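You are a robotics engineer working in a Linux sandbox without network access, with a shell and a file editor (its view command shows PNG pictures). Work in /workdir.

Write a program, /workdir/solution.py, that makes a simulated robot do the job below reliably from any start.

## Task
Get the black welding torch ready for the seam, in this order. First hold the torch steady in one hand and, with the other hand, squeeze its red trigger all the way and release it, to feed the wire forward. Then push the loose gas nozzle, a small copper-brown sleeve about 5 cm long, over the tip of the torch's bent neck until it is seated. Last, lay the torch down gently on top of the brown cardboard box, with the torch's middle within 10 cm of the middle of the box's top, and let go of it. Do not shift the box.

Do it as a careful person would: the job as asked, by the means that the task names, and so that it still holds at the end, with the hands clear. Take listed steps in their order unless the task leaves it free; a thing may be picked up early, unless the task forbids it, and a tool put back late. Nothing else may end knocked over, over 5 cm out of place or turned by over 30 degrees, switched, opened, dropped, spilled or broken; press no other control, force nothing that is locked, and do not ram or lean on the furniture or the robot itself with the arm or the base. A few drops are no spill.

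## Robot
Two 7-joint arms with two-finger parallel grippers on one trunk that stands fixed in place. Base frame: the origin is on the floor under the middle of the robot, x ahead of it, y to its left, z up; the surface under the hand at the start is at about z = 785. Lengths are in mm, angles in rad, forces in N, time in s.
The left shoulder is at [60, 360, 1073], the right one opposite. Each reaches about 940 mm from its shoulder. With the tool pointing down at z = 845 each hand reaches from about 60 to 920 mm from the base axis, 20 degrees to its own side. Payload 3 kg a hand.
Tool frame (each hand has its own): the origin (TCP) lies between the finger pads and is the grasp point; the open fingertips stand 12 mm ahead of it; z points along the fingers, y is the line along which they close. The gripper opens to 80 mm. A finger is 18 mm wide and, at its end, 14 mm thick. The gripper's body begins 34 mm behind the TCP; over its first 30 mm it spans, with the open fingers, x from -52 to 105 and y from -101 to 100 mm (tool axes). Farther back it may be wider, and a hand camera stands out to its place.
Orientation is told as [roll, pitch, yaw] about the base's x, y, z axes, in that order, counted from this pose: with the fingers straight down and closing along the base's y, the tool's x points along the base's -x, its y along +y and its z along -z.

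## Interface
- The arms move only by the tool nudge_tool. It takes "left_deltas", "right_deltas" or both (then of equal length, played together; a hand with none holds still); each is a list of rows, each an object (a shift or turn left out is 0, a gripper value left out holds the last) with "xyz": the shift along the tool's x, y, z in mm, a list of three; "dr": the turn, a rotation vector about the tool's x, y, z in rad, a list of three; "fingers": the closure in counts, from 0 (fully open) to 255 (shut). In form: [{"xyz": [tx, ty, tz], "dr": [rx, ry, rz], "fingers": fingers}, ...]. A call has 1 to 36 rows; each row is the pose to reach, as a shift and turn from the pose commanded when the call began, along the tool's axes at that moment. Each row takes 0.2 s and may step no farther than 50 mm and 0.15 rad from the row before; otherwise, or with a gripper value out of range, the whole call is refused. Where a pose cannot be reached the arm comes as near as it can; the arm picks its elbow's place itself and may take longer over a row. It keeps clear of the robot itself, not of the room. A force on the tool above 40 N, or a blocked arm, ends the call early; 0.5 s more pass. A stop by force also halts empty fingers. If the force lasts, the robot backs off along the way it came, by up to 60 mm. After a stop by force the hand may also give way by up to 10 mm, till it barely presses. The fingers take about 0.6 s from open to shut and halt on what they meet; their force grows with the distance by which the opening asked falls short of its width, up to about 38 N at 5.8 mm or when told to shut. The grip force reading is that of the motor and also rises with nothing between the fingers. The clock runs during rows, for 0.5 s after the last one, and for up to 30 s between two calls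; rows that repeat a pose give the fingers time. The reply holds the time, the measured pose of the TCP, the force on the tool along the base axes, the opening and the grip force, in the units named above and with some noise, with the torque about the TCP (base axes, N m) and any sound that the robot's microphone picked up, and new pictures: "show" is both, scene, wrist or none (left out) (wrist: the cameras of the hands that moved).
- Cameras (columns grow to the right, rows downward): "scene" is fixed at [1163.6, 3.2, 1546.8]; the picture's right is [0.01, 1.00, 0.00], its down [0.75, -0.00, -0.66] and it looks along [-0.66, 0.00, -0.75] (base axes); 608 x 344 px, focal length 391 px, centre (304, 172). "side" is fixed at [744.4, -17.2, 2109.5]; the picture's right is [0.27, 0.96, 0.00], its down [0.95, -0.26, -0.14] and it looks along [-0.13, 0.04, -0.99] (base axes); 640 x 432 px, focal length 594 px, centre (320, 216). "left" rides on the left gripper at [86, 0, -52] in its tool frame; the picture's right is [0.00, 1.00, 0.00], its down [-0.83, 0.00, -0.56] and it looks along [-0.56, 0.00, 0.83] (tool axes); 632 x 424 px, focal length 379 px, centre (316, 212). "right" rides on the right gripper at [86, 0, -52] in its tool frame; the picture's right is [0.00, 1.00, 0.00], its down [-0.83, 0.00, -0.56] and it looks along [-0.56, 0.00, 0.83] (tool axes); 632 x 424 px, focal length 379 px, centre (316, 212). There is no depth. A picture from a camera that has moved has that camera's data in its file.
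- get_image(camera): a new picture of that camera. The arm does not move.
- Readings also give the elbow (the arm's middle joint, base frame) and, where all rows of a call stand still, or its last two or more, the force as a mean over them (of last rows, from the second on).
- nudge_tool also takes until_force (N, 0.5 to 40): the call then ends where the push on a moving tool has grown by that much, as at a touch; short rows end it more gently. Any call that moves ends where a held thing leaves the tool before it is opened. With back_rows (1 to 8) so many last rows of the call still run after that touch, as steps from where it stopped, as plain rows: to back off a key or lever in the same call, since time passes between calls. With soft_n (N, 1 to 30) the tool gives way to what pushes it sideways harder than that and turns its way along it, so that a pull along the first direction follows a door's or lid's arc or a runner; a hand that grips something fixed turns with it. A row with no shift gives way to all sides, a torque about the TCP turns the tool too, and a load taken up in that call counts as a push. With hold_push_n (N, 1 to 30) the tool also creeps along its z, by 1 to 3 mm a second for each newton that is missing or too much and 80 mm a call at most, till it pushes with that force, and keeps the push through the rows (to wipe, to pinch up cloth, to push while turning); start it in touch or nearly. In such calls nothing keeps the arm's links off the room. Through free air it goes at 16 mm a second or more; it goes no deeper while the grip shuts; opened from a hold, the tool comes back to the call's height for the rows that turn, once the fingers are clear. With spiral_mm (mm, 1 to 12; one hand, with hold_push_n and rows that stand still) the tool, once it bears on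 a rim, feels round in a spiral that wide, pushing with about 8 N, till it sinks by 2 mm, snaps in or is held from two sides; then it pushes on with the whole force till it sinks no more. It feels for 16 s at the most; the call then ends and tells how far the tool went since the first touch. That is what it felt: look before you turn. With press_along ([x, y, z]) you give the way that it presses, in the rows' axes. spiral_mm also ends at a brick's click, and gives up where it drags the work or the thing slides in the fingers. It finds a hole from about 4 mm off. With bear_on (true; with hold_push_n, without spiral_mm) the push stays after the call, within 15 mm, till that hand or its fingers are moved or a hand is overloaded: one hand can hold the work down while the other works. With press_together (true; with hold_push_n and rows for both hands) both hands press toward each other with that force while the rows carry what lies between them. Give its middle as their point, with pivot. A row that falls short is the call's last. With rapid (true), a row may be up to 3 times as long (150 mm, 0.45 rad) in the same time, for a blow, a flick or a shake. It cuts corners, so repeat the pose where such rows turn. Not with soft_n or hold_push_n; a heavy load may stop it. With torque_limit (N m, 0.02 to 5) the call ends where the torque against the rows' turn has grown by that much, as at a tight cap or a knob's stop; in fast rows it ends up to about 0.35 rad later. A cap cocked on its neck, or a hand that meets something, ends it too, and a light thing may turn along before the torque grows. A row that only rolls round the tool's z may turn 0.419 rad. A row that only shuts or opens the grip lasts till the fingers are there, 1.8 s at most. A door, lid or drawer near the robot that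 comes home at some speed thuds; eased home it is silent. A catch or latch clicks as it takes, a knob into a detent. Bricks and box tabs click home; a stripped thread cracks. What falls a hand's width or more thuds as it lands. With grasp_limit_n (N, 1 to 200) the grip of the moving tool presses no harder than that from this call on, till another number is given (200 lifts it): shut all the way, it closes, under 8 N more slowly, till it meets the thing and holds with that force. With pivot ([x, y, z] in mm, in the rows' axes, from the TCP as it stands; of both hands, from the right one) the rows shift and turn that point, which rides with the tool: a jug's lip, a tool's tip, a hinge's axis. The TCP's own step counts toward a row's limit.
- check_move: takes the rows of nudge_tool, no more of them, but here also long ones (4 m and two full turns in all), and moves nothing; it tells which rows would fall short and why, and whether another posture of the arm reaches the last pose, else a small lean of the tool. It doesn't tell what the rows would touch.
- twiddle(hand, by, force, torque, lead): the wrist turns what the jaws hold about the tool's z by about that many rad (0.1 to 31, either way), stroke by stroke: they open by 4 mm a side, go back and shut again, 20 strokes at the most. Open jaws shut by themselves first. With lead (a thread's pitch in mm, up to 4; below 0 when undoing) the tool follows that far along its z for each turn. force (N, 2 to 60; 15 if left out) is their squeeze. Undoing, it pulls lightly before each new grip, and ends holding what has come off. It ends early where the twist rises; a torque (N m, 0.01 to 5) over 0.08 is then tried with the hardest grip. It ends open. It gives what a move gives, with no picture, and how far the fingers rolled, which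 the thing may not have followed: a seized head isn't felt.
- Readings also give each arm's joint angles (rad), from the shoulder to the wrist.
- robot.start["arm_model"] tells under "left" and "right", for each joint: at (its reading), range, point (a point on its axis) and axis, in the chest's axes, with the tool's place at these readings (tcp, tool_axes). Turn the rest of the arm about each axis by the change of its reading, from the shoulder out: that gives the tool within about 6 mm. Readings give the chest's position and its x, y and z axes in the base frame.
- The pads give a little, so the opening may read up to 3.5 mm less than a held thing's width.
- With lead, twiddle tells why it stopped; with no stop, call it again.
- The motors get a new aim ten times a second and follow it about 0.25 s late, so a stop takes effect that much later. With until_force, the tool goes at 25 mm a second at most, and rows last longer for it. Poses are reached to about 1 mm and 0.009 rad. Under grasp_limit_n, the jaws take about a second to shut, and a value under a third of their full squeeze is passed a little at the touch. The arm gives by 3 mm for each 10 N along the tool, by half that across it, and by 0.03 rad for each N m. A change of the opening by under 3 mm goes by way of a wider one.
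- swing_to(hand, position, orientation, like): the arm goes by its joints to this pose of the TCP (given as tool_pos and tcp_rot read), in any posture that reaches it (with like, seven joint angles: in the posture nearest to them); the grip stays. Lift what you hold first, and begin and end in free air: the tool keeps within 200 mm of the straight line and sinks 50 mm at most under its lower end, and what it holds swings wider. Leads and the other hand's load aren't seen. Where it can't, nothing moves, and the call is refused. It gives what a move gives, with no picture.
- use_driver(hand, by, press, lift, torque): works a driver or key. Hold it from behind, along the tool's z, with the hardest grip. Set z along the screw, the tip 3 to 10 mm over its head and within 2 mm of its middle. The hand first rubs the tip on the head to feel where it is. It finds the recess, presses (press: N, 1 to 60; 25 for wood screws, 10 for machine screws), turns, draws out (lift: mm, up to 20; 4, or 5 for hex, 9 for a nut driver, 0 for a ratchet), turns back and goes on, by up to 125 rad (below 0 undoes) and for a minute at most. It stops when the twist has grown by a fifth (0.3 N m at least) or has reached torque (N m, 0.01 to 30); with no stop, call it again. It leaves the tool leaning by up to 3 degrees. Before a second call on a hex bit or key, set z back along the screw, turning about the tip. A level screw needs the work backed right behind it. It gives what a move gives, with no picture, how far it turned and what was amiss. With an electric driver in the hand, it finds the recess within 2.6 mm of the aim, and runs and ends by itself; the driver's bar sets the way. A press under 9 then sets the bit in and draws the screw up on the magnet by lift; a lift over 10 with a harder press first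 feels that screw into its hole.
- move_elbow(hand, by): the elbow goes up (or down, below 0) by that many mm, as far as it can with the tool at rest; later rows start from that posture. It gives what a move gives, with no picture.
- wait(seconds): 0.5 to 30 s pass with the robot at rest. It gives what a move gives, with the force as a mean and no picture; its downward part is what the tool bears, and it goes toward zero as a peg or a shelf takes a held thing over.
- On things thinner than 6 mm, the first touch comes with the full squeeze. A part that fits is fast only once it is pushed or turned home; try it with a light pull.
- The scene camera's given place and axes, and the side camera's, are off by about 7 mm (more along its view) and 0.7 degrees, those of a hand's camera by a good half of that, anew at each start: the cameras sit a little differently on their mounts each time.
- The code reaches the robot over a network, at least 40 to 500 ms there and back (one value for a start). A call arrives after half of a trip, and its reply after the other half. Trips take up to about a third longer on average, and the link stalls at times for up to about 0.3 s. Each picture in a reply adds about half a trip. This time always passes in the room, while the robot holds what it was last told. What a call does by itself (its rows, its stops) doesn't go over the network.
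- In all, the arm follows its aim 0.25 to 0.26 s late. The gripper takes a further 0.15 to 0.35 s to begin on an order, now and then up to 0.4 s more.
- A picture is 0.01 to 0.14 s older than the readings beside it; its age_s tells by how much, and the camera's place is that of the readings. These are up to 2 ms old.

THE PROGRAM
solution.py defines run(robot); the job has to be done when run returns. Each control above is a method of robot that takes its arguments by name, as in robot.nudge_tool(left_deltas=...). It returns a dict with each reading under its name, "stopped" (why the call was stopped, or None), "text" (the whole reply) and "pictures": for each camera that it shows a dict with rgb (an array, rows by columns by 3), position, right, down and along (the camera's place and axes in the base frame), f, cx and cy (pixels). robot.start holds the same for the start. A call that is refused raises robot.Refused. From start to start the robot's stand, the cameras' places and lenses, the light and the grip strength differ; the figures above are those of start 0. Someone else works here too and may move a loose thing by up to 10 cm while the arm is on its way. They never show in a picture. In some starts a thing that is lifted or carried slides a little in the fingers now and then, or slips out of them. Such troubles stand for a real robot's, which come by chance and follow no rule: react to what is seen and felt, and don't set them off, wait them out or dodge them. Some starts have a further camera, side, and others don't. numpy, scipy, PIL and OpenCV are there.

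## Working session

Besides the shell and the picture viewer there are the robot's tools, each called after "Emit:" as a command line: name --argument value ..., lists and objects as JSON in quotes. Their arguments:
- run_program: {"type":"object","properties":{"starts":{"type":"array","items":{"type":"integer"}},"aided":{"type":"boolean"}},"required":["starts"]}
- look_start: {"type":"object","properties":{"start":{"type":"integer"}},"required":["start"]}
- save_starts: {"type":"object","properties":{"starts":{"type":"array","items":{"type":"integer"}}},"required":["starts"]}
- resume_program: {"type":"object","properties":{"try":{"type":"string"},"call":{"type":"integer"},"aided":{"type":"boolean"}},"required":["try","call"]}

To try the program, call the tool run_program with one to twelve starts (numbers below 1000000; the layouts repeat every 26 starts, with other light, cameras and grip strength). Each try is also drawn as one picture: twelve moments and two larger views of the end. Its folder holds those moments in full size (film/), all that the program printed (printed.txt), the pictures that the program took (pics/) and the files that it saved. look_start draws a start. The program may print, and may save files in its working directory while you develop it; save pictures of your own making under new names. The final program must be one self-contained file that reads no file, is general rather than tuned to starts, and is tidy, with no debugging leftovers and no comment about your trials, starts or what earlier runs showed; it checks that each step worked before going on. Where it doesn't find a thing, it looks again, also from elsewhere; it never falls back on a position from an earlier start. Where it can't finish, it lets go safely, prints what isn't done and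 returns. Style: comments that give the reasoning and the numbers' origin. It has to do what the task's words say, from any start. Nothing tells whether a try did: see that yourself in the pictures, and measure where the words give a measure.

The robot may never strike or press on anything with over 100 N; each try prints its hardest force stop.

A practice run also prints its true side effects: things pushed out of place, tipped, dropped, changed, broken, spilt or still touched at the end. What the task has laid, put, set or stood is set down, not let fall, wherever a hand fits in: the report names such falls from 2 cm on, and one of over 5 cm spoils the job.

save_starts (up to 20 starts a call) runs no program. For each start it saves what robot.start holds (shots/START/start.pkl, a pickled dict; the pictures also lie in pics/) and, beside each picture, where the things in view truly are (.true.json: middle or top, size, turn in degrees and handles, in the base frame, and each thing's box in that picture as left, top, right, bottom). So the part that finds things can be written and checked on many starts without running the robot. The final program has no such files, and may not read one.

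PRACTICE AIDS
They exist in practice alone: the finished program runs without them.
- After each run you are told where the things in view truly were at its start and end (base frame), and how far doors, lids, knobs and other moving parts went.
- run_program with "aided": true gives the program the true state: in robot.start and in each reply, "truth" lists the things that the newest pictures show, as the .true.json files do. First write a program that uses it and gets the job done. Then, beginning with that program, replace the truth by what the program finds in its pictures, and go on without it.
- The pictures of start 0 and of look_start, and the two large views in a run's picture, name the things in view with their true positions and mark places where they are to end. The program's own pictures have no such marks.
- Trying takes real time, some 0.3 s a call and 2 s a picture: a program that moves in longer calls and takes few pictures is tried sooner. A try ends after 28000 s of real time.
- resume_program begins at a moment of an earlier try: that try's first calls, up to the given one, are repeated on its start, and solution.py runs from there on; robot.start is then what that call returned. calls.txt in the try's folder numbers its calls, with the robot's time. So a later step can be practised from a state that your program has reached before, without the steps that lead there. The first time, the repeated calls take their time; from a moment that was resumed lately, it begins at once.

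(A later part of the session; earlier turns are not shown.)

Emit:
run_program --starts '[101,102,103,104,105,106,107,108]' --aided true

```text
start 101: the program ran to its end; ended at 36 s after 20 calls; force stops 0; side effects: none; picture: runs/008_start101/film.png
truly, at the start (base frame, mm): welding torch middle [531.0, -124.0, 804.0], turned -90.0 degrees; torch trigger middle [552.0, -134.0, 803.0], turned to -0.0 degrees (shut 0.0, open 8.0); wire carton middle [790.0, -60.0, 820.0], turned -90.0 degrees; gas nozzle middle [600.0, 170.0, 811.0], turned -90.0 degrees; angle bracket middle [787.0, -250.0, 804.0], turned -90.0 degrees; fillet base plate middle [770.0, -250.0, 787.0], turned -90.0 degrees; butt joint plate middle [764.0, 190.0, 787.0], turned -90.0 degrees; near frame rail middle [945.0, -208.0, 869.0], turned -90.0 degrees; butt joint plate middle [816.0, 190.0, 787.0], turned -90.0 degrees; torch cable middle [497.0, -662.0, 778.0]
truly, at the end (base frame, mm): welding torch middle [531.0, -124.0, 804.0], turned -90.0 degrees; torch trigger middle [552.0, -134.0, 803.0], turned to -0.0 degrees (shut 0.0, open 8.0); wire carton middle [790.0, -60.0, 820.0], turned -90.0 degrees; gas nozzle middle [600.0, 170.0, 811.0], turned -90.0 degrees; torch cable middle [497.0, -662.0, 778.0]; angle bracket middle [787.0, -250.0, 804.0], turned -90.0 degrees; fillet base plate middle [770.0, -250.0, 787.0], turned -90.0 degrees
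truly, parts that move: torch trigger turns from 0 (shut) to 8 (open) degrees: -0 at the start, -0 to -0 on the way, -0 at the end
left t 2.2 pos [ 479.3  381.6 1101.1] err [-0.7  1.6  1.1] 0.004 F [0.2, -0.6, -0.2] T [-0.02, -0.02, 0.02] w 80.0 None
right t 4.5 pos [ 587.5 -109.6 1094.4] err [-0.1  0.4 -1. ] 0.003 F [0.6, 0.3, -0.4] T [0.01, -0.03, 0.03] w 80.0 None
right t 7.9 pos [ 495.9 -110.  1029.8] err [ 0.7 -1.3  1. ] 0.003 F [-0.9, 0.0, -0.4] T [0.04, 0.01, 0.0] w 80.0 None
right t 12.6 pos [ 512.4 -104.  1033.1] err [-0.1  1.2  0.3] 0.004 F [0.4, -0.6, 1.3] T [-0.02, -0.01, -0.01] w 80.0 None
right t 15.6 pos [ 542.6 -148.2 1063.3] err [-0.7 -1.5 -0.8] 0.006 F [-0.2, -0.1, -0.1] T [-0.03, 0.01, -0.03] w 80.0 None
right t 18.6 pos [ 479.8 -378.3 1100.4] err [-0.2  1.7  0.4] 0.003 F [0.8, 1.1, 0.5] T [0.0, -0.04, -0.02] w 80.0 None
left t 21.2 pos [ 627.2  190.2 1093.2] err [-0.4  0.2 -2.2] 0.002 F [1.3, 0.7, -0.7] T [-0.01, 0.05, 0.0] w 80.0 None
left t 24.8 pos [ 535.5  187.6 1030. ] err [ 0.3 -1.1  1.2] 0.005 F [-1.0, -0.1, -0.4] T [0.0, -0.01, -0.02] w 80.0 None
left t 29.3 pos [ 552.8  185.8 1033.5] err [0.3 0.6 0.7] 0.006 F [0.9, 0.2, 0.1] T [0.02, -0.02, -0.02] w 80.0 None
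left t 32.2 pos [ 543.9   47.8 1063.6] err [ 0.6  1.1 -0.5] 0.004 F [-0.3, -0.2, 0.7] T [-0.05, 0.02, -0.02] w 80.0 None
left t 35.6 pos [ 480.1  378.6 1101. ] err [ 0.1 -1.4  1. ] 0.006 F [0.1, -0.6, -0.3] T [0.0, 0.04, 0.01] w 80.0 None

start 102: the program ran to its end; ended at 30 s after 20 calls; force stops 0; side effects: none; picture: runs/008_start102/film.png
truly, at the start (base frame, mm): welding torch middle [532.0, -74.0, 804.0], turned -90.0 degrees; torch trigger middle [552.0, -84.0, 803.0], turned to -0.0 degrees (shut 0.0, open 8.0); wire carton middle [790.0, -10.0, 820.0], turned -90.0 degrees; gas nozzle middle [600.0, 220.0, 811.0], turned -90.0 degrees; butt joint plate middle [764.0, 240.0, 787.0], turned -90.0 degrees; butt joint plate middle [816.0, 240.0, 787.0], turned -90.0 degrees; angle bracket middle [787.0, -200.0, 804.0], turned -90.0 degrees; fillet base plate middle [770.0, -200.0, 787.0], turned -90.0 degrees; box section offcut middle [830.0, 442.0, 812.0], turned 0.0 degrees; near frame rail middle [945.0, -158.0, 869.0], turned -90.0 degrees
truly, at the end (base frame, mm): welding torch middle [532.0, -74.0, 804.0], turned -90.0 degrees; torch trigger middle [552.0, -84.0, 803.0], turned to -0.0 degrees (shut 0.0, open 8.0); wire carton middle [790.0, -10.0, 820.0], turned -90.0 degrees; gas nozzle middle [600.0, 220.0, 811.0], turned -90.0 degrees; torch cable middle [497.0, -612.0, 778.0]; butt joint plate middle [764.0, 240.0, 787.0], turned -90.0 degrees
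truly, parts that move: torch trigger turns from 0 (shut) to 8 (open) degrees: -0 at the start, -0 to -0 on the way, -0 at the end
left t 1.6 pos [ 479.2  379.8 1098.8] err [-0.8 -0.2 -1.2] 0.003 F [0.3, -0.2, 0.8] T [0.02, 0.0, 0.01] w 80.1 None
right t 3.5 pos [ 589.3 -108.8 1094.9] err [ 1.7  1.2 -0.5] 0.004 F [0.4, -0.6, -0.2] T [-0.02, -0.01, -0.02] w 80.0 None
right t 6.3 pos [ 493.8 -108.7 1029.5] err [-1.4  0.   0.7] 0.006 F [-0.6, -0.5, -0.2] T [-0.03, -0.03, -0.01] w 80.0 None
right t 10.3 pos [ 512.9 -106.9 1032.8] err [ 0.4 -1.7  0. ] 0.003 F [0.3, -0.2, -0.1] T [0.03, 0.01, 0.0] w 80.0 None
right t 12.7 pos [ 541.8 -145.8 1063.4] err [-1.5  0.9 -0.7] 0.01 F [-0.1, 1.1, 0.4] T [-0.04, -0.02, 0.0] w 80.0 None
right t 15.0 pos [ 481.5 -380.1 1099.9] err [ 1.5 -0.1 -0.1] 0.01 F [-0.4, 0.3, -0.5] T [-0.01, 0.02, 0.01] w 80.0 None
left t 17.3 pos [ 629.   191.8 1096. ] err [1.4 1.8 0.6] 0.003 F [-0.6, 0.8, -0.5] T [-0.02, 0.03, 0.02] w 80.1 None
left t 20.1 pos [ 533.9  186.8 1028.8] err [-1.3 -1.9 -0. ] 0.003 F [1.0, 0.6, -1.0] T [0.03, 0.02, -0.01] w 80.1 None
left t 24.0 pos [ 551.9  185.5 1032.8] err [-0.6  0.3  0. ] 0.007 F [-0.3, -0.5, 0.7] T [0.0, 0.02, 0.03] w 80.1 None
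left t 26.4 pos [ 545.1   46.4 1064.3] err [ 1.8 -0.3  0.2] 0.004 F [-0.3, 0.0, 0.5] T [-0.03, -0.01, 0.01] w 80.1 None
left t 29.2 pos [ 479.4  378.8 1100.6] err [-0.6 -1.2  0.6] 0.002 F [0.5, 0.5, 0.5] T [0.0, 0.0, 0.02] w 80.1 None

start 103: the program ran to its end; ended at 30 s after 20 calls; force stops 0; side effects: none; picture: runs/008_start103/film.png
truly, at the start (base frame, mm): welding torch middle [581.0, -124.0, 804.0], turned -90.0 degrees; torch trigger middle [602.0, -134.0, 803.0], turned to -0.0 degrees (shut 0.0, open 8.0); wire carton middle [840.0, -60.0, 820.0], turned -90.0 degrees; gas nozzle middle [650.0, 170.0, 811.0], turned -90.0 degrees; butt joint plate middle [814.0, 190.0, 787.0], turned -90.0 degrees; butt joint plate middle [866.0, 190.0, 787.0], turned -90.0 degrees; angle bracket middle [837.0, -250.0, 804.0], turned -90.0 degrees; fillet base plate middle [820.0, -250.0, 787.0], turned -90.0 degrees; box section offcut middle [880.0, 392.0, 812.0], turned 0.0 degrees
truly, at the end (base frame, mm): welding torch middle [581.0, -124.0, 804.0], turned -90.0 degrees; torch trigger middle [602.0, -134.0, 803.0], turned to -0.0 degrees (shut 0.0, open 8.0); wire carton middle [840.0, -60.0, 820.0], turned -90.0 degrees; gas nozzle middle [650.0, 170.0, 811.0], turned -90.0 degrees; torch cable middle [547.0, -662.0, 778.0]
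truly, parts that move: torch trigger turns from 0 (shut) to 8 (open) degrees: -0 at the start, -0 to -0 on the way, -0 at the end
left t 1.8 pos [ 478.8  378.9 1100.9] err [-1.2 -1.1  0.9] 0.004 F [0.4, 0.3, 0.3] T [0.01, -0.01, 0.0] w 80.0 None
right t 3.7 pos [ 587.7 -109.2 1094.7] err [ 0.1  0.8 -0.7] 0.0 F [0.0, 0.0, -0.6] T [0.03, -0.02, -0.02] w 79.7 None
right t 6.4 pos [ 494.5 -110.  1029.3] err [-0.7 -1.3  0.5] 0.005 F [0.4, -0.1, -0.4] T [-0.04, -0.02, -0.01] w 79.7 None
right t 10.3 pos [ 513.2 -104.1 1032.9] err [0.7 1.1 0.1] 0.009 F [0.0, 0.7, 0.5] T [0.01, 0.03, 0.02] w 79.7 None
right t 12.6 pos [ 542.6 -147.3 1064. ] err [-0.7 -0.6 -0.1] 0.007 F [1.1, -0.1, 0.1] T [0.01, 0.01, -0.01] w 79.7 None
right t 15.7 pos [ 480.4 -378.1 1100.9] err [0.4 1.9 0.9] 0.006 F [0.2, 0.5, 0.3] T [-0.01, 0.01, 0.01] w 79.7 None
left t 17.9 pos [ 628.7  191.5 1094.6] err [ 1.1  1.5 -0.8] 0.002 F [0.3, -0.4, -0.3] T [-0.01, 0.0, -0.05] w 80.0 None
left t 20.6 pos [ 534.   188.9 1029.3] err [-1.2  0.2  0.5] 0.002 F [0.0, 0.6, -0.1] T [-0.01, -0.03, -0.02] w 80.0 None
left t 24.4 pos [ 552.8  184.7 1032.8] err [ 0.3 -0.5  0. ] 0.005 F [-0.2, 0.0, -0.4] T [0.0, -0.03, -0.01] w 80.0 None
left t 26.9 pos [ 543.3   46.2 1063.8] err [ 0.  -0.5 -0.3] 0.004 F [0.2, 0.2, 0.0] T [-0.01, -0.01, 0.02] w 80.0 None
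left t 29.7 pos [ 480.6  380.9 1101.9] err [0.6 0.9 1.9] 0.008 F [0.7, -0.8, -0.4] T [0.03, 0.02, -0.03] w 80.0 None

start 104: the program ran to its end; ended at 37 s after 20 calls; force stops 0; side effects: none; picture: runs/008_start104/film.png
truly, at the start (base frame, mm): welding torch middle [532.0, -74.0, 804.0], turned -90.0 degrees; torch trigger middle [552.0, -84.0, 803.0], turned to -0.0 degrees (shut 0.0, open 8.0); wire carton middle [790.0, -10.0, 820.0], turned -90.0 degrees; gas nozzle middle [600.0, 220.0, 811.0], turned -90.0 degrees; butt joint plate middle [764.0, 240.0, 787.0], turned -90.0 degrees; butt joint plate middle [816.0, 240.0, 787.0], turned -90.0 degrees; angle bracket middle [787.0, -200.0, 804.0], turned -90.0 degrees; fillet base plate middle [770.0, -200.0, 787.0], turned -90.0 degrees; box section offcut middle [830.0, 442.0, 812.0], turned 0.0 degrees
truly, at the end (base frame, mm): welding torch middle [532.0, -74.0, 804.0], turned -90.0 degrees; torch trigger middle [552.0, -84.0, 803.0], turned to -0.0 degrees (shut 0.0, open 8.0); wire carton middle [790.0, -10.0, 820.0], turned -90.0 degrees; gas nozzle middle [600.0, 220.0, 811.0], turned -90.0 degrees; torch cable middle [497.0, -612.0, 778.0]; butt joint plate middle [764.0, 240.0, 787.0], turned -90.0 degrees
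truly, parts that move: torch trigger turns from 0 (shut) to 8 (open) degrees: -0 at the start, -0 to -0 on the way, -0 at the end
left t 1.6 pos [ 481.2  379.3 1098.3] err [ 1.2 -0.7 -1.7] 0.003 F [0.3, 0.3, -1.1] T [0.05, 0.01, 0.03] w 80.1 None
right t 4.0 pos [ 585.2 -107.5 1095.7] err [-2.4  2.5  0.3] 0.003 F [0.1, 0.2, 0.4] T [0.0, -0.01, -0.02] w 79.9 None
right t 7.6 pos [ 497.  -110.9 1028.1] err [ 1.8 -2.2 -0.7] 0.003 F [-0.2, -0.5, 0.6] T [0.01, 0.0, 0.0] w 79.9 None
right t 12.3 pos [ 511.7 -104.8 1033.1] err [-0.8  0.4  0.3] 0.001 F [0.2, 0.6, 0.0] T [0.02, 0.0, 0.01] w 79.9 None
right t 15.5 pos [ 543.4 -148.8 1064.1] err [ 0.1 -2.1 -0. ] 0.002 F [1.2, -0.3, 0.7] T [-0.01, 0.0, 0.03] w 79.9 None
right t 18.6 pos [ 480.9 -378.3 1096. ] err [ 0.9  1.7 -4. ] 0.003 F [-0.3, 0.1, -0.3] T [0.0, 0.03, 0.03] w 79.9 None
left t 21.0 pos [ 624.6  189.2 1095.8] err [-3.  -0.8  0.4] 0.002 F [0.3, -0.2, -0.2] T [0.0, 0.02, 0.01] w 80.1 None
left t 24.5 pos [ 538.2  189.1 1028.3] err [ 3.   0.4 -0.5] 0.007 F [-0.3, -0.6, -1.0] T [0.01, 0.04, 0.01] w 80.1 None
left t 29.1 pos [ 550.6  186.1 1035.4] err [-1.9  0.9  2.6] 0.004 F [0.2, -0.3, 0.3] T [0.01, 0.01, 0.0] w 80.1 None
left t 32.4 pos [ 541.2   46.1 1064.7] err [-2.1 -0.6  0.6] 0.004 F [-0.2, 0.3, -0.3] T [0.03, 0.03, -0.01] w 80.1 None
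left t 36.1 pos [ 483.9  378.2 1097.8] err [ 3.9 -1.8 -2.2] 0.006 F [0.4, -0.4, 0.4] T [0.03, 0.02, -0.01] w 80.1 None

start 105: the program ran to its end; ended at 29 s after 20 calls; force stops 0; side effects: none; picture: runs/008_start105/film.png
truly, at the start (base frame, mm): welding torch middle [581.0, -124.0, 804.0], turned -90.0 degrees; torch trigger middle [602.0, -134.0, 803.0], turned to -0.0 degrees (shut 0.0, open 8.0); wire carton middle [840.0, -60.0, 820.0], turned -90.0 degrees; gas nozzle middle [650.0, 170.0, 811.0], turned -90.0 degrees; butt joint plate middle [814.0, 190.0, 787.0], turned -90.0 degrees; fillet base plate middle [820.0, -250.0, 787.0], turned -90.0 degrees
truly, at the end (base frame, mm): welding torch middle [581.0, -124.0, 804.0], turned -90.0 degrees; torch trigger middle [602.0, -134.0, 803.0], turned to -0.0 degrees (shut 0.0, open 8.0); wire carton middle [840.0, -60.0, 820.0], turned -90.0 degrees; gas nozzle middle [650.0, 170.0, 811.0], turned -90.0 degrees; torch cable middle [547.0, -662.0, 778.0]
truly, parts that move: torch trigger turns from 0 (shut) to 8 (open) degrees: -0 at the start, -0 to -0 on the way, -0 at the end
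left t 1.8 pos [ 480.4  380.4 1099.6] err [ 0.4  0.4 -0.4] 0.004 F [-0.4, -0.1, 0.3] T [0.01, -0.01, 0.03] w 80.2 None
right t 3.9 pos [ 587.2 -109.1 1095. ] err [-0.4  0.9 -0.4] 0.005 F [-0.3, 0.1, -0.3] T [0.01, 0.0, -0.01] w 80.3 None
right t 6.5 pos [ 495.6 -109.8 1029.8] err [ 0.4 -1.1  1. ] 0.005 F [-0.5, -0.4, -1.6] T [0.05, 0.0, 0.0] w 80.3 None
right t 10.4 pos [ 512.5 -104.8 1031.6] err [-0.   0.4 -1.2] 0.008 F [0.3, 0.5, 0.5] T [-0.02, -0.05, 0.01] w 80.3 None
right t 12.7 pos [ 543.1 -147.  1065. ] err [-0.2 -0.3  0.9] 0.005 F [0.7, -0.4, 1.0] T [-0.01, -0.02, -0.01] w 80.3 None
right t 15.0 pos [ 479.4 -379.5 1099.7] err [-0.6  0.5 -0.3] 0.008 F [0.5, 0.5, 0.4] T [-0.01, 0.04, -0.02] w 80.3 None
left t 17.2 pos [ 628.1  189.2 1095.5] err [ 0.5 -0.8  0.1] 0.005 F [-0.5, -0.8, 0.1] T [-0.02, 0.01, 0.02] w 80.2 None
left t 19.9 pos [ 533.5  190.  1029.8] err [-1.7  1.3  1. ] 0.004 F [0.6, -0.9, -0.1] T [0.01, -0.03, 0.01] w 80.2 None
left t 23.7 pos [ 552.6  185.1 1033.2] err [ 0.1 -0.1  0.4] 0.007 F [-0.8, 0.3, 0.4] T [-0.03, -0.01, -0.03] w 80.2 None
left t 26.0 pos [ 542.9   45.5 1063.2] err [-0.4 -1.2 -0.9] 0.01 F [-0.8, -0.6, -0.5] T [0.01, -0.02, 0.0] w 80.2 None
left t 28.7 pos [ 481.1  379.7 1100.6] err [ 1.1 -0.3  0.6] 0.008 F [0.4, -0.4, 0.1] T [0.01, 0.01, -0.01] w 80.2 None

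start 106: the program ran to its end; ended at 33 s after 20 calls; force stops 0; side effects: none; picture: runs/008_start106/film.png
truly, at the start (base frame, mm): welding torch middle [531.0, -174.0, 804.0], turned -90.0 degrees; torch trigger middle [551.0, -184.0, 803.0], turned to -0.0 degrees (shut 0.0, open 8.0); wire carton middle [790.0, -110.0, 820.0], turned -90.0 degrees; gas nozzle middle [600.0, 120.0, 811.0], turned -90.0 degrees; angle bracket middle [787.0, -300.0, 804.0], turned -90.0 degrees; fillet base plate middle [770.0, -300.0, 787.0], turned -90.0 degrees; butt joint plate middle [764.0, 140.0, 787.0], turned -90.0 degrees; butt joint plate middle [816.0, 140.0, 787.0], turned -90.0 degrees; near frame rail middle [945.0, -258.0, 869.0], turned -90.0 degrees; box section offcut middle [830.0, 342.0, 812.0], turned 0.0 degrees
truly, at the end (base frame, mm): welding torch middle [531.0, -174.0, 804.0], turned -90.0 degrees; torch trigger middle [551.0, -184.0, 803.0], turned to -0.0 degrees (shut 0.0, open 8.0); wire carton middle [790.0, -110.0, 820.0], turned -90.0 degrees; gas nozzle middle [600.0, 120.0, 811.0], turned -90.0 degrees; angle bracket middle [787.0, -300.0, 804.0], turned -90.0 degrees; fillet base plate middle [770.0, -300.0, 787.0], turned -90.0 degrees
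truly, parts that move: torch trigger turns from 0 (shut) to 8 (open) degrees: -0 at the start, -0 to -0 on the way, -0 at the end
left t 2.1 pos [ 481.1  379.5 1101.3] err [ 1.1 -0.5  1.3] 0.003 F [-0.6, -0.1, -1.0] T [-0.02, 0.02, 0.01] w 79.9 None
right t 4.3 pos [ 585.5 -111.6 1097.3] err [-2.1 -1.6  1.9] 0.003 F [-0.8, -0.3, -0.2] T [-0.05, 0.05, -0.01] w 80.1 None
right t 7.3 pos [ 496.2 -106.9 1027.6] err [ 1.   1.8 -1.2] 0.005 F [-0.1, -0.1, 0.3] T [0.0, 0.0, -0.03] w 80.1 None
right t 11.6 pos [ 513.4 -105.4 1032.3] err [ 0.9 -0.2 -0.5] 0.008 F [1.2, 0.8, 0.0] T [-0.04, 0.02, 0.02] w 80.1 None
right t 14.2 pos [ 544.1 -146.5 1064.8] err [0.8 0.2 0.7] 0.003 F [-0.3, -0.3, 0.5] T [0.0, 0.0, 0.0] w 80.1 None
right t 16.9 pos [ 481.1 -377.9 1099.8] err [ 1.1  2.1 -0.2] 0.007 F [-0.5, 0.4, -0.7] T [-0.03, -0.01, 0.01] w 80.1 None
left t 19.2 pos [ 624.9  187.  1096.1] err [-2.7 -3.   0.7] 0.004 F [0.4, -0.4, -0.2] T [0.01, -0.03, -0.03] w 79.9 None
left t 22.2 pos [ 536.9  191.2 1028.5] err [ 1.7  2.5 -0.3] 0.005 F [-1.1, 0.4, 0.5] T [0.0, -0.01, 0.02] w 79.9 None
left t 26.5 pos [ 551.4  186.9 1030.8] err [-1.1  1.7 -2. ] 0.005 F [-0.3, -0.5, 0.0] T [0.0, 0.0, -0.02] w 79.9 None
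left t 29.1 pos [ 542.7   44.4 1063.6] err [-0.6 -2.3 -0.5] 0.008 F [0.4, 0.7, -0.6] T [0.02, -0.01, -0.01] w 79.9 None
left t 32.2 pos [ 481.9  380.4 1103.3] err [1.9 0.4 3.3] 0.003 F [0.1, -0.5, -0.7] T [0.01, -0.01, 0.01] w 79.9 None

start 107: the program ran to its end; ended at 30 s after 20 calls; force stops 0; side effects: none; picture: runs/008_start107/film.png
truly, at the start (base frame, mm): welding torch middle [531.0, -124.0, 804.0], turned -90.0 degrees; torch trigger middle [552.0, -134.0, 803.0], turned to -0.0 degrees (shut 0.0, open 8.0); wire carton middle [790.0, -60.0, 820.0], turned -90.0 degrees; gas nozzle middle [600.0, 170.0, 811.0], turned -90.0 degrees; butt joint plate middle [764.0, 190.0, 787.0], turned -90.0 degrees; butt joint plate middle [816.0, 190.0, 787.0], turned -90.0 degrees; box section offcut middle [830.0, 392.0, 812.0], turned 0.0 degrees; angle bracket middle [787.0, -250.0, 804.0], turned -90.0 degrees; fillet base plate middle [770.0, -250.0, 787.0], turned -90.0 degrees; square tube middle [964.0, 361.0, 865.0], turned 0.0 degrees; square tube middle [967.0, 383.0, 865.0], turned 0.0 degrees; square tube middle [970.0, 404.0, 865.0], turned 0.0 degrees
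truly, at the end (base frame, mm): welding torch middle [531.0, -124.0, 804.0], turned -90.0 degrees; torch trigger middle [552.0, -134.0, 803.0], turned to -0.0 degrees (shut 0.0, open 8.0); wire carton middle [790.0, -60.0, 820.0], turned -90.0 degrees; gas nozzle middle [600.0, 170.0, 811.0], turned -90.0 degrees; torch cable middle [497.0, -662.0, 778.0]; angle bracket middle [787.0, -250.0, 804.0], turned -90.0 degrees; fillet base plate middle [770.0, -250.0, 787.0], turned -90.0 degrees
truly, parts that move: torch trigger turns from 0 (shut) to 8 (open) degrees: -0 at the start, -0 to -0 on the way, -0 at the end
left t 2.2 pos [ 479.6  380.  1100. ] err [-0.4  0.   0. ] 0.004 F [0.0, 0.3, 0.3] T [0.02, 0.0, 0.05] w 79.6 None
right t 4.1 pos [ 588.6 -110.3 1094.8] err [ 1.  -0.3 -0.6] 0.003 F [0.9, -0.3, -0.5] T [0.0, 0.0, -0.05] w 80.1 None
right t 6.8 pos [ 494.4 -107.7 1028.4] err [-0.8  1.  -0.4] 0.007 F [0.1, 0.6, -1.2] T [0.02, -0.02, 0.05] w 80.1 None
right t 10.7 pos [ 512.4 -105.6 1033.9] err [-0.1 -0.4  1.1] 0.005 F [0.2, -0.4, 0.0] T [0.0, -0.02, 0.04] w 80.1 None
right t 13.0 pos [ 543.6 -146.4 1063.9] err [ 0.3  0.3 -0.2] 0.007 F [-0.5, 0.3, 0.8] T [-0.04, 0.01, 0.01] w 80.1 None
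right t 15.3 pos [ 477.8 -378.5 1099.1] err [-2.2  1.5 -0.9] 0.005 F [0.3, -0.6, -0.1] T [0.01, -0.03, -0.01] w 80.1 None
left t 17.5 pos [ 629.   190.5 1096.5] err [1.4 0.5 1.1] 0.005 F [-0.6, 0.0, -0.3] T [0.0, 0.02, 0.01] w 79.6 None
left t 20.4 pos [ 534.2  187.6 1029.5] err [-1.  -1.1  0.7] 0.006 F [0.9, 0.0, 0.2] T [-0.02, 0.01, 0.02] w 79.6 None
left t 24.2 pos [ 552.6  185.  1032.4] err [ 0.1 -0.2 -0.4] 0.008 F [1.4, 0.6, 0.3] T [-0.02, 0.01, -0.04] w 79.6 None
left t 26.5 pos [ 542.5   48.1 1064.5] err [-0.8  1.4  0.4] 0.005 F [-0.3, -0.5, 0.1] T [0.01, 0.01, -0.04] w 79.6 None
left t 29.4 pos [ 482.7  378.7 1100.3] err [ 2.7 -1.3  0.3] 0.004 F [0.6, 0.6, -0.3] T [0.0, -0.02, 0.02] w 79.6 None

start 108: the program ran to its end; ended at 28 s after 20 calls; force stops 0; side effects: none; picture: runs/008_start108/film.png
truly, at the start (base frame, mm): welding torch middle [532.0, -74.0, 804.0], turned -90.0 degrees; torch trigger middle [552.0, -84.0, 803.0], turned to -0.0 degrees (shut 0.0, open 8.0); wire carton middle [790.0, -10.0, 820.0], turned -90.0 degrees; gas nozzle middle [600.0, 220.0, 811.0], turned -90.0 degrees; angle bracket middle [787.0, -200.0, 804.0], turned -90.0 degrees; fillet base plate middle [770.0, -200.0, 787.0], turned -90.0 degrees; butt joint plate middle [764.0, 240.0, 787.0], turned -90.0 degrees; butt joint plate middle [816.0, 240.0, 787.0], turned -90.0 degrees; near frame rail middle [945.0, -158.0, 869.0], turned -90.0 degrees; box section offcut middle [830.0, 442.0, 812.0], turned 0.0 degrees; near clamp arm middle [969.0, -431.0, 900.0], turned to 1.3 degrees (shut 0.0, open 85.0); near clamp handle middle [1001.0, -431.0, 950.0], turned to -0.0 degrees (shut 0.0, open 60.0)
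truly, at the end (base frame, mm): welding torch middle [532.0, -74.0, 804.0], turned -90.0 degrees; torch trigger middle [552.0, -84.0, 803.0], turned to -0.0 degrees (shut 0.0, open 8.0); wire carton middle [790.0, -10.0, 820.0], turned -90.0 degrees; gas nozzle middle [600.0, 220.0, 811.0], turned -90.0 degrees; torch cable middle [497.0, -612.0, 778.0]; butt joint plate middle [764.0, 240.0, 787.0], turned -90.0 degrees
truly, parts that move: torch trigger turns from 0 (shut) to 8 (open) degrees: -0 at the start, -0 to -0 on the way, -0 at the end; near clamp arm turns from 0 (shut) to 85 (open) degrees: 1.3 at the start, 1.3 to 1.3 on the way, 1.3 at the end; near clamp handle turns from 0 (shut) to 60 (open) degrees: -0 at the start, -0 to -0 on the way, -0 at the end
left t 1.4 pos [ 478.4  380.5 1100.4] err [-1.6  0.5  0.4] 0.003 F [0.0, -0.1, 0.0] T [0.02, -0.03, 0.0] w 79.9 None
right t 3.2 pos [ 587.3 -110.7 1094.1] err [-0.3 -0.7 -1.3] 0.003 F [-0.7, 0.4, -0.3] T [-0.01, 0.0, -0.03] w 80.0 None
right t 5.8 pos [ 495.7 -107.2 1029.4] err [0.5 1.5 0.6] 0.004 F [-0.3, -0.1, -1.0] T [0.02, 0.01, 0.0] w 80.0 None
right t 9.7 pos [ 512.1 -106.3 1034.3] err [-0.4 -1.1  1.5] 0.003 F [-0.3, 0.0, 0.7] T [-0.01, 0.03, 0.01] w 80.0 None
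right t 11.9 pos [ 542.6 -146.2 1063.8] err [-0.7  0.5 -0.3] 0.004 F [-0.7, 0.3, -0.1] T [0.03, 0.02, 0.0] w 80.0 None
right t 14.2 pos [ 479.8 -379.4 1097.2] err [-0.2  0.6 -2.8] 0.006 F [0.0, 0.5, -0.1] T [0.03, 0.05, -0.01] w 80.0 None
left t 16.6 pos [ 629.7  189.6 1096.9] err [ 2.1 -0.4  1.5] 0.001 F [-0.2, 0.6, 0.1] T [-0.01, 0.01, 0.0] w 79.9 None
left t 19.2 pos [ 533.6  189.5 1028.4] err [-1.6  0.8 -0.4] 0.002 F [-0.1, 0.0, 0.7] T [-0.01, 0.02, 0.02] w 79.9 None
left t 23.0 pos [ 552.8  185.5 1030.9] err [ 0.3  0.3 -1.9] 0.004 F [-0.4, 0.1, 1.1] T [0.02, 0.01, -0.01] w 79.9 None
left t 25.2 pos [ 544.2   45.9 1064.7] err [ 0.9 -0.8  0.6] 0.002 F [0.0, -0.4, 0.1] T [0.01, -0.05, 0.0] w 79.9 None
left t 27.8 pos [ 480.8  382.4 1094.8] err [ 0.8  2.4 -5.2] 0.005 F [-0.1, 0.9, -0.3] T [0.03, 0.05, -0.01] w 79.9 None
```

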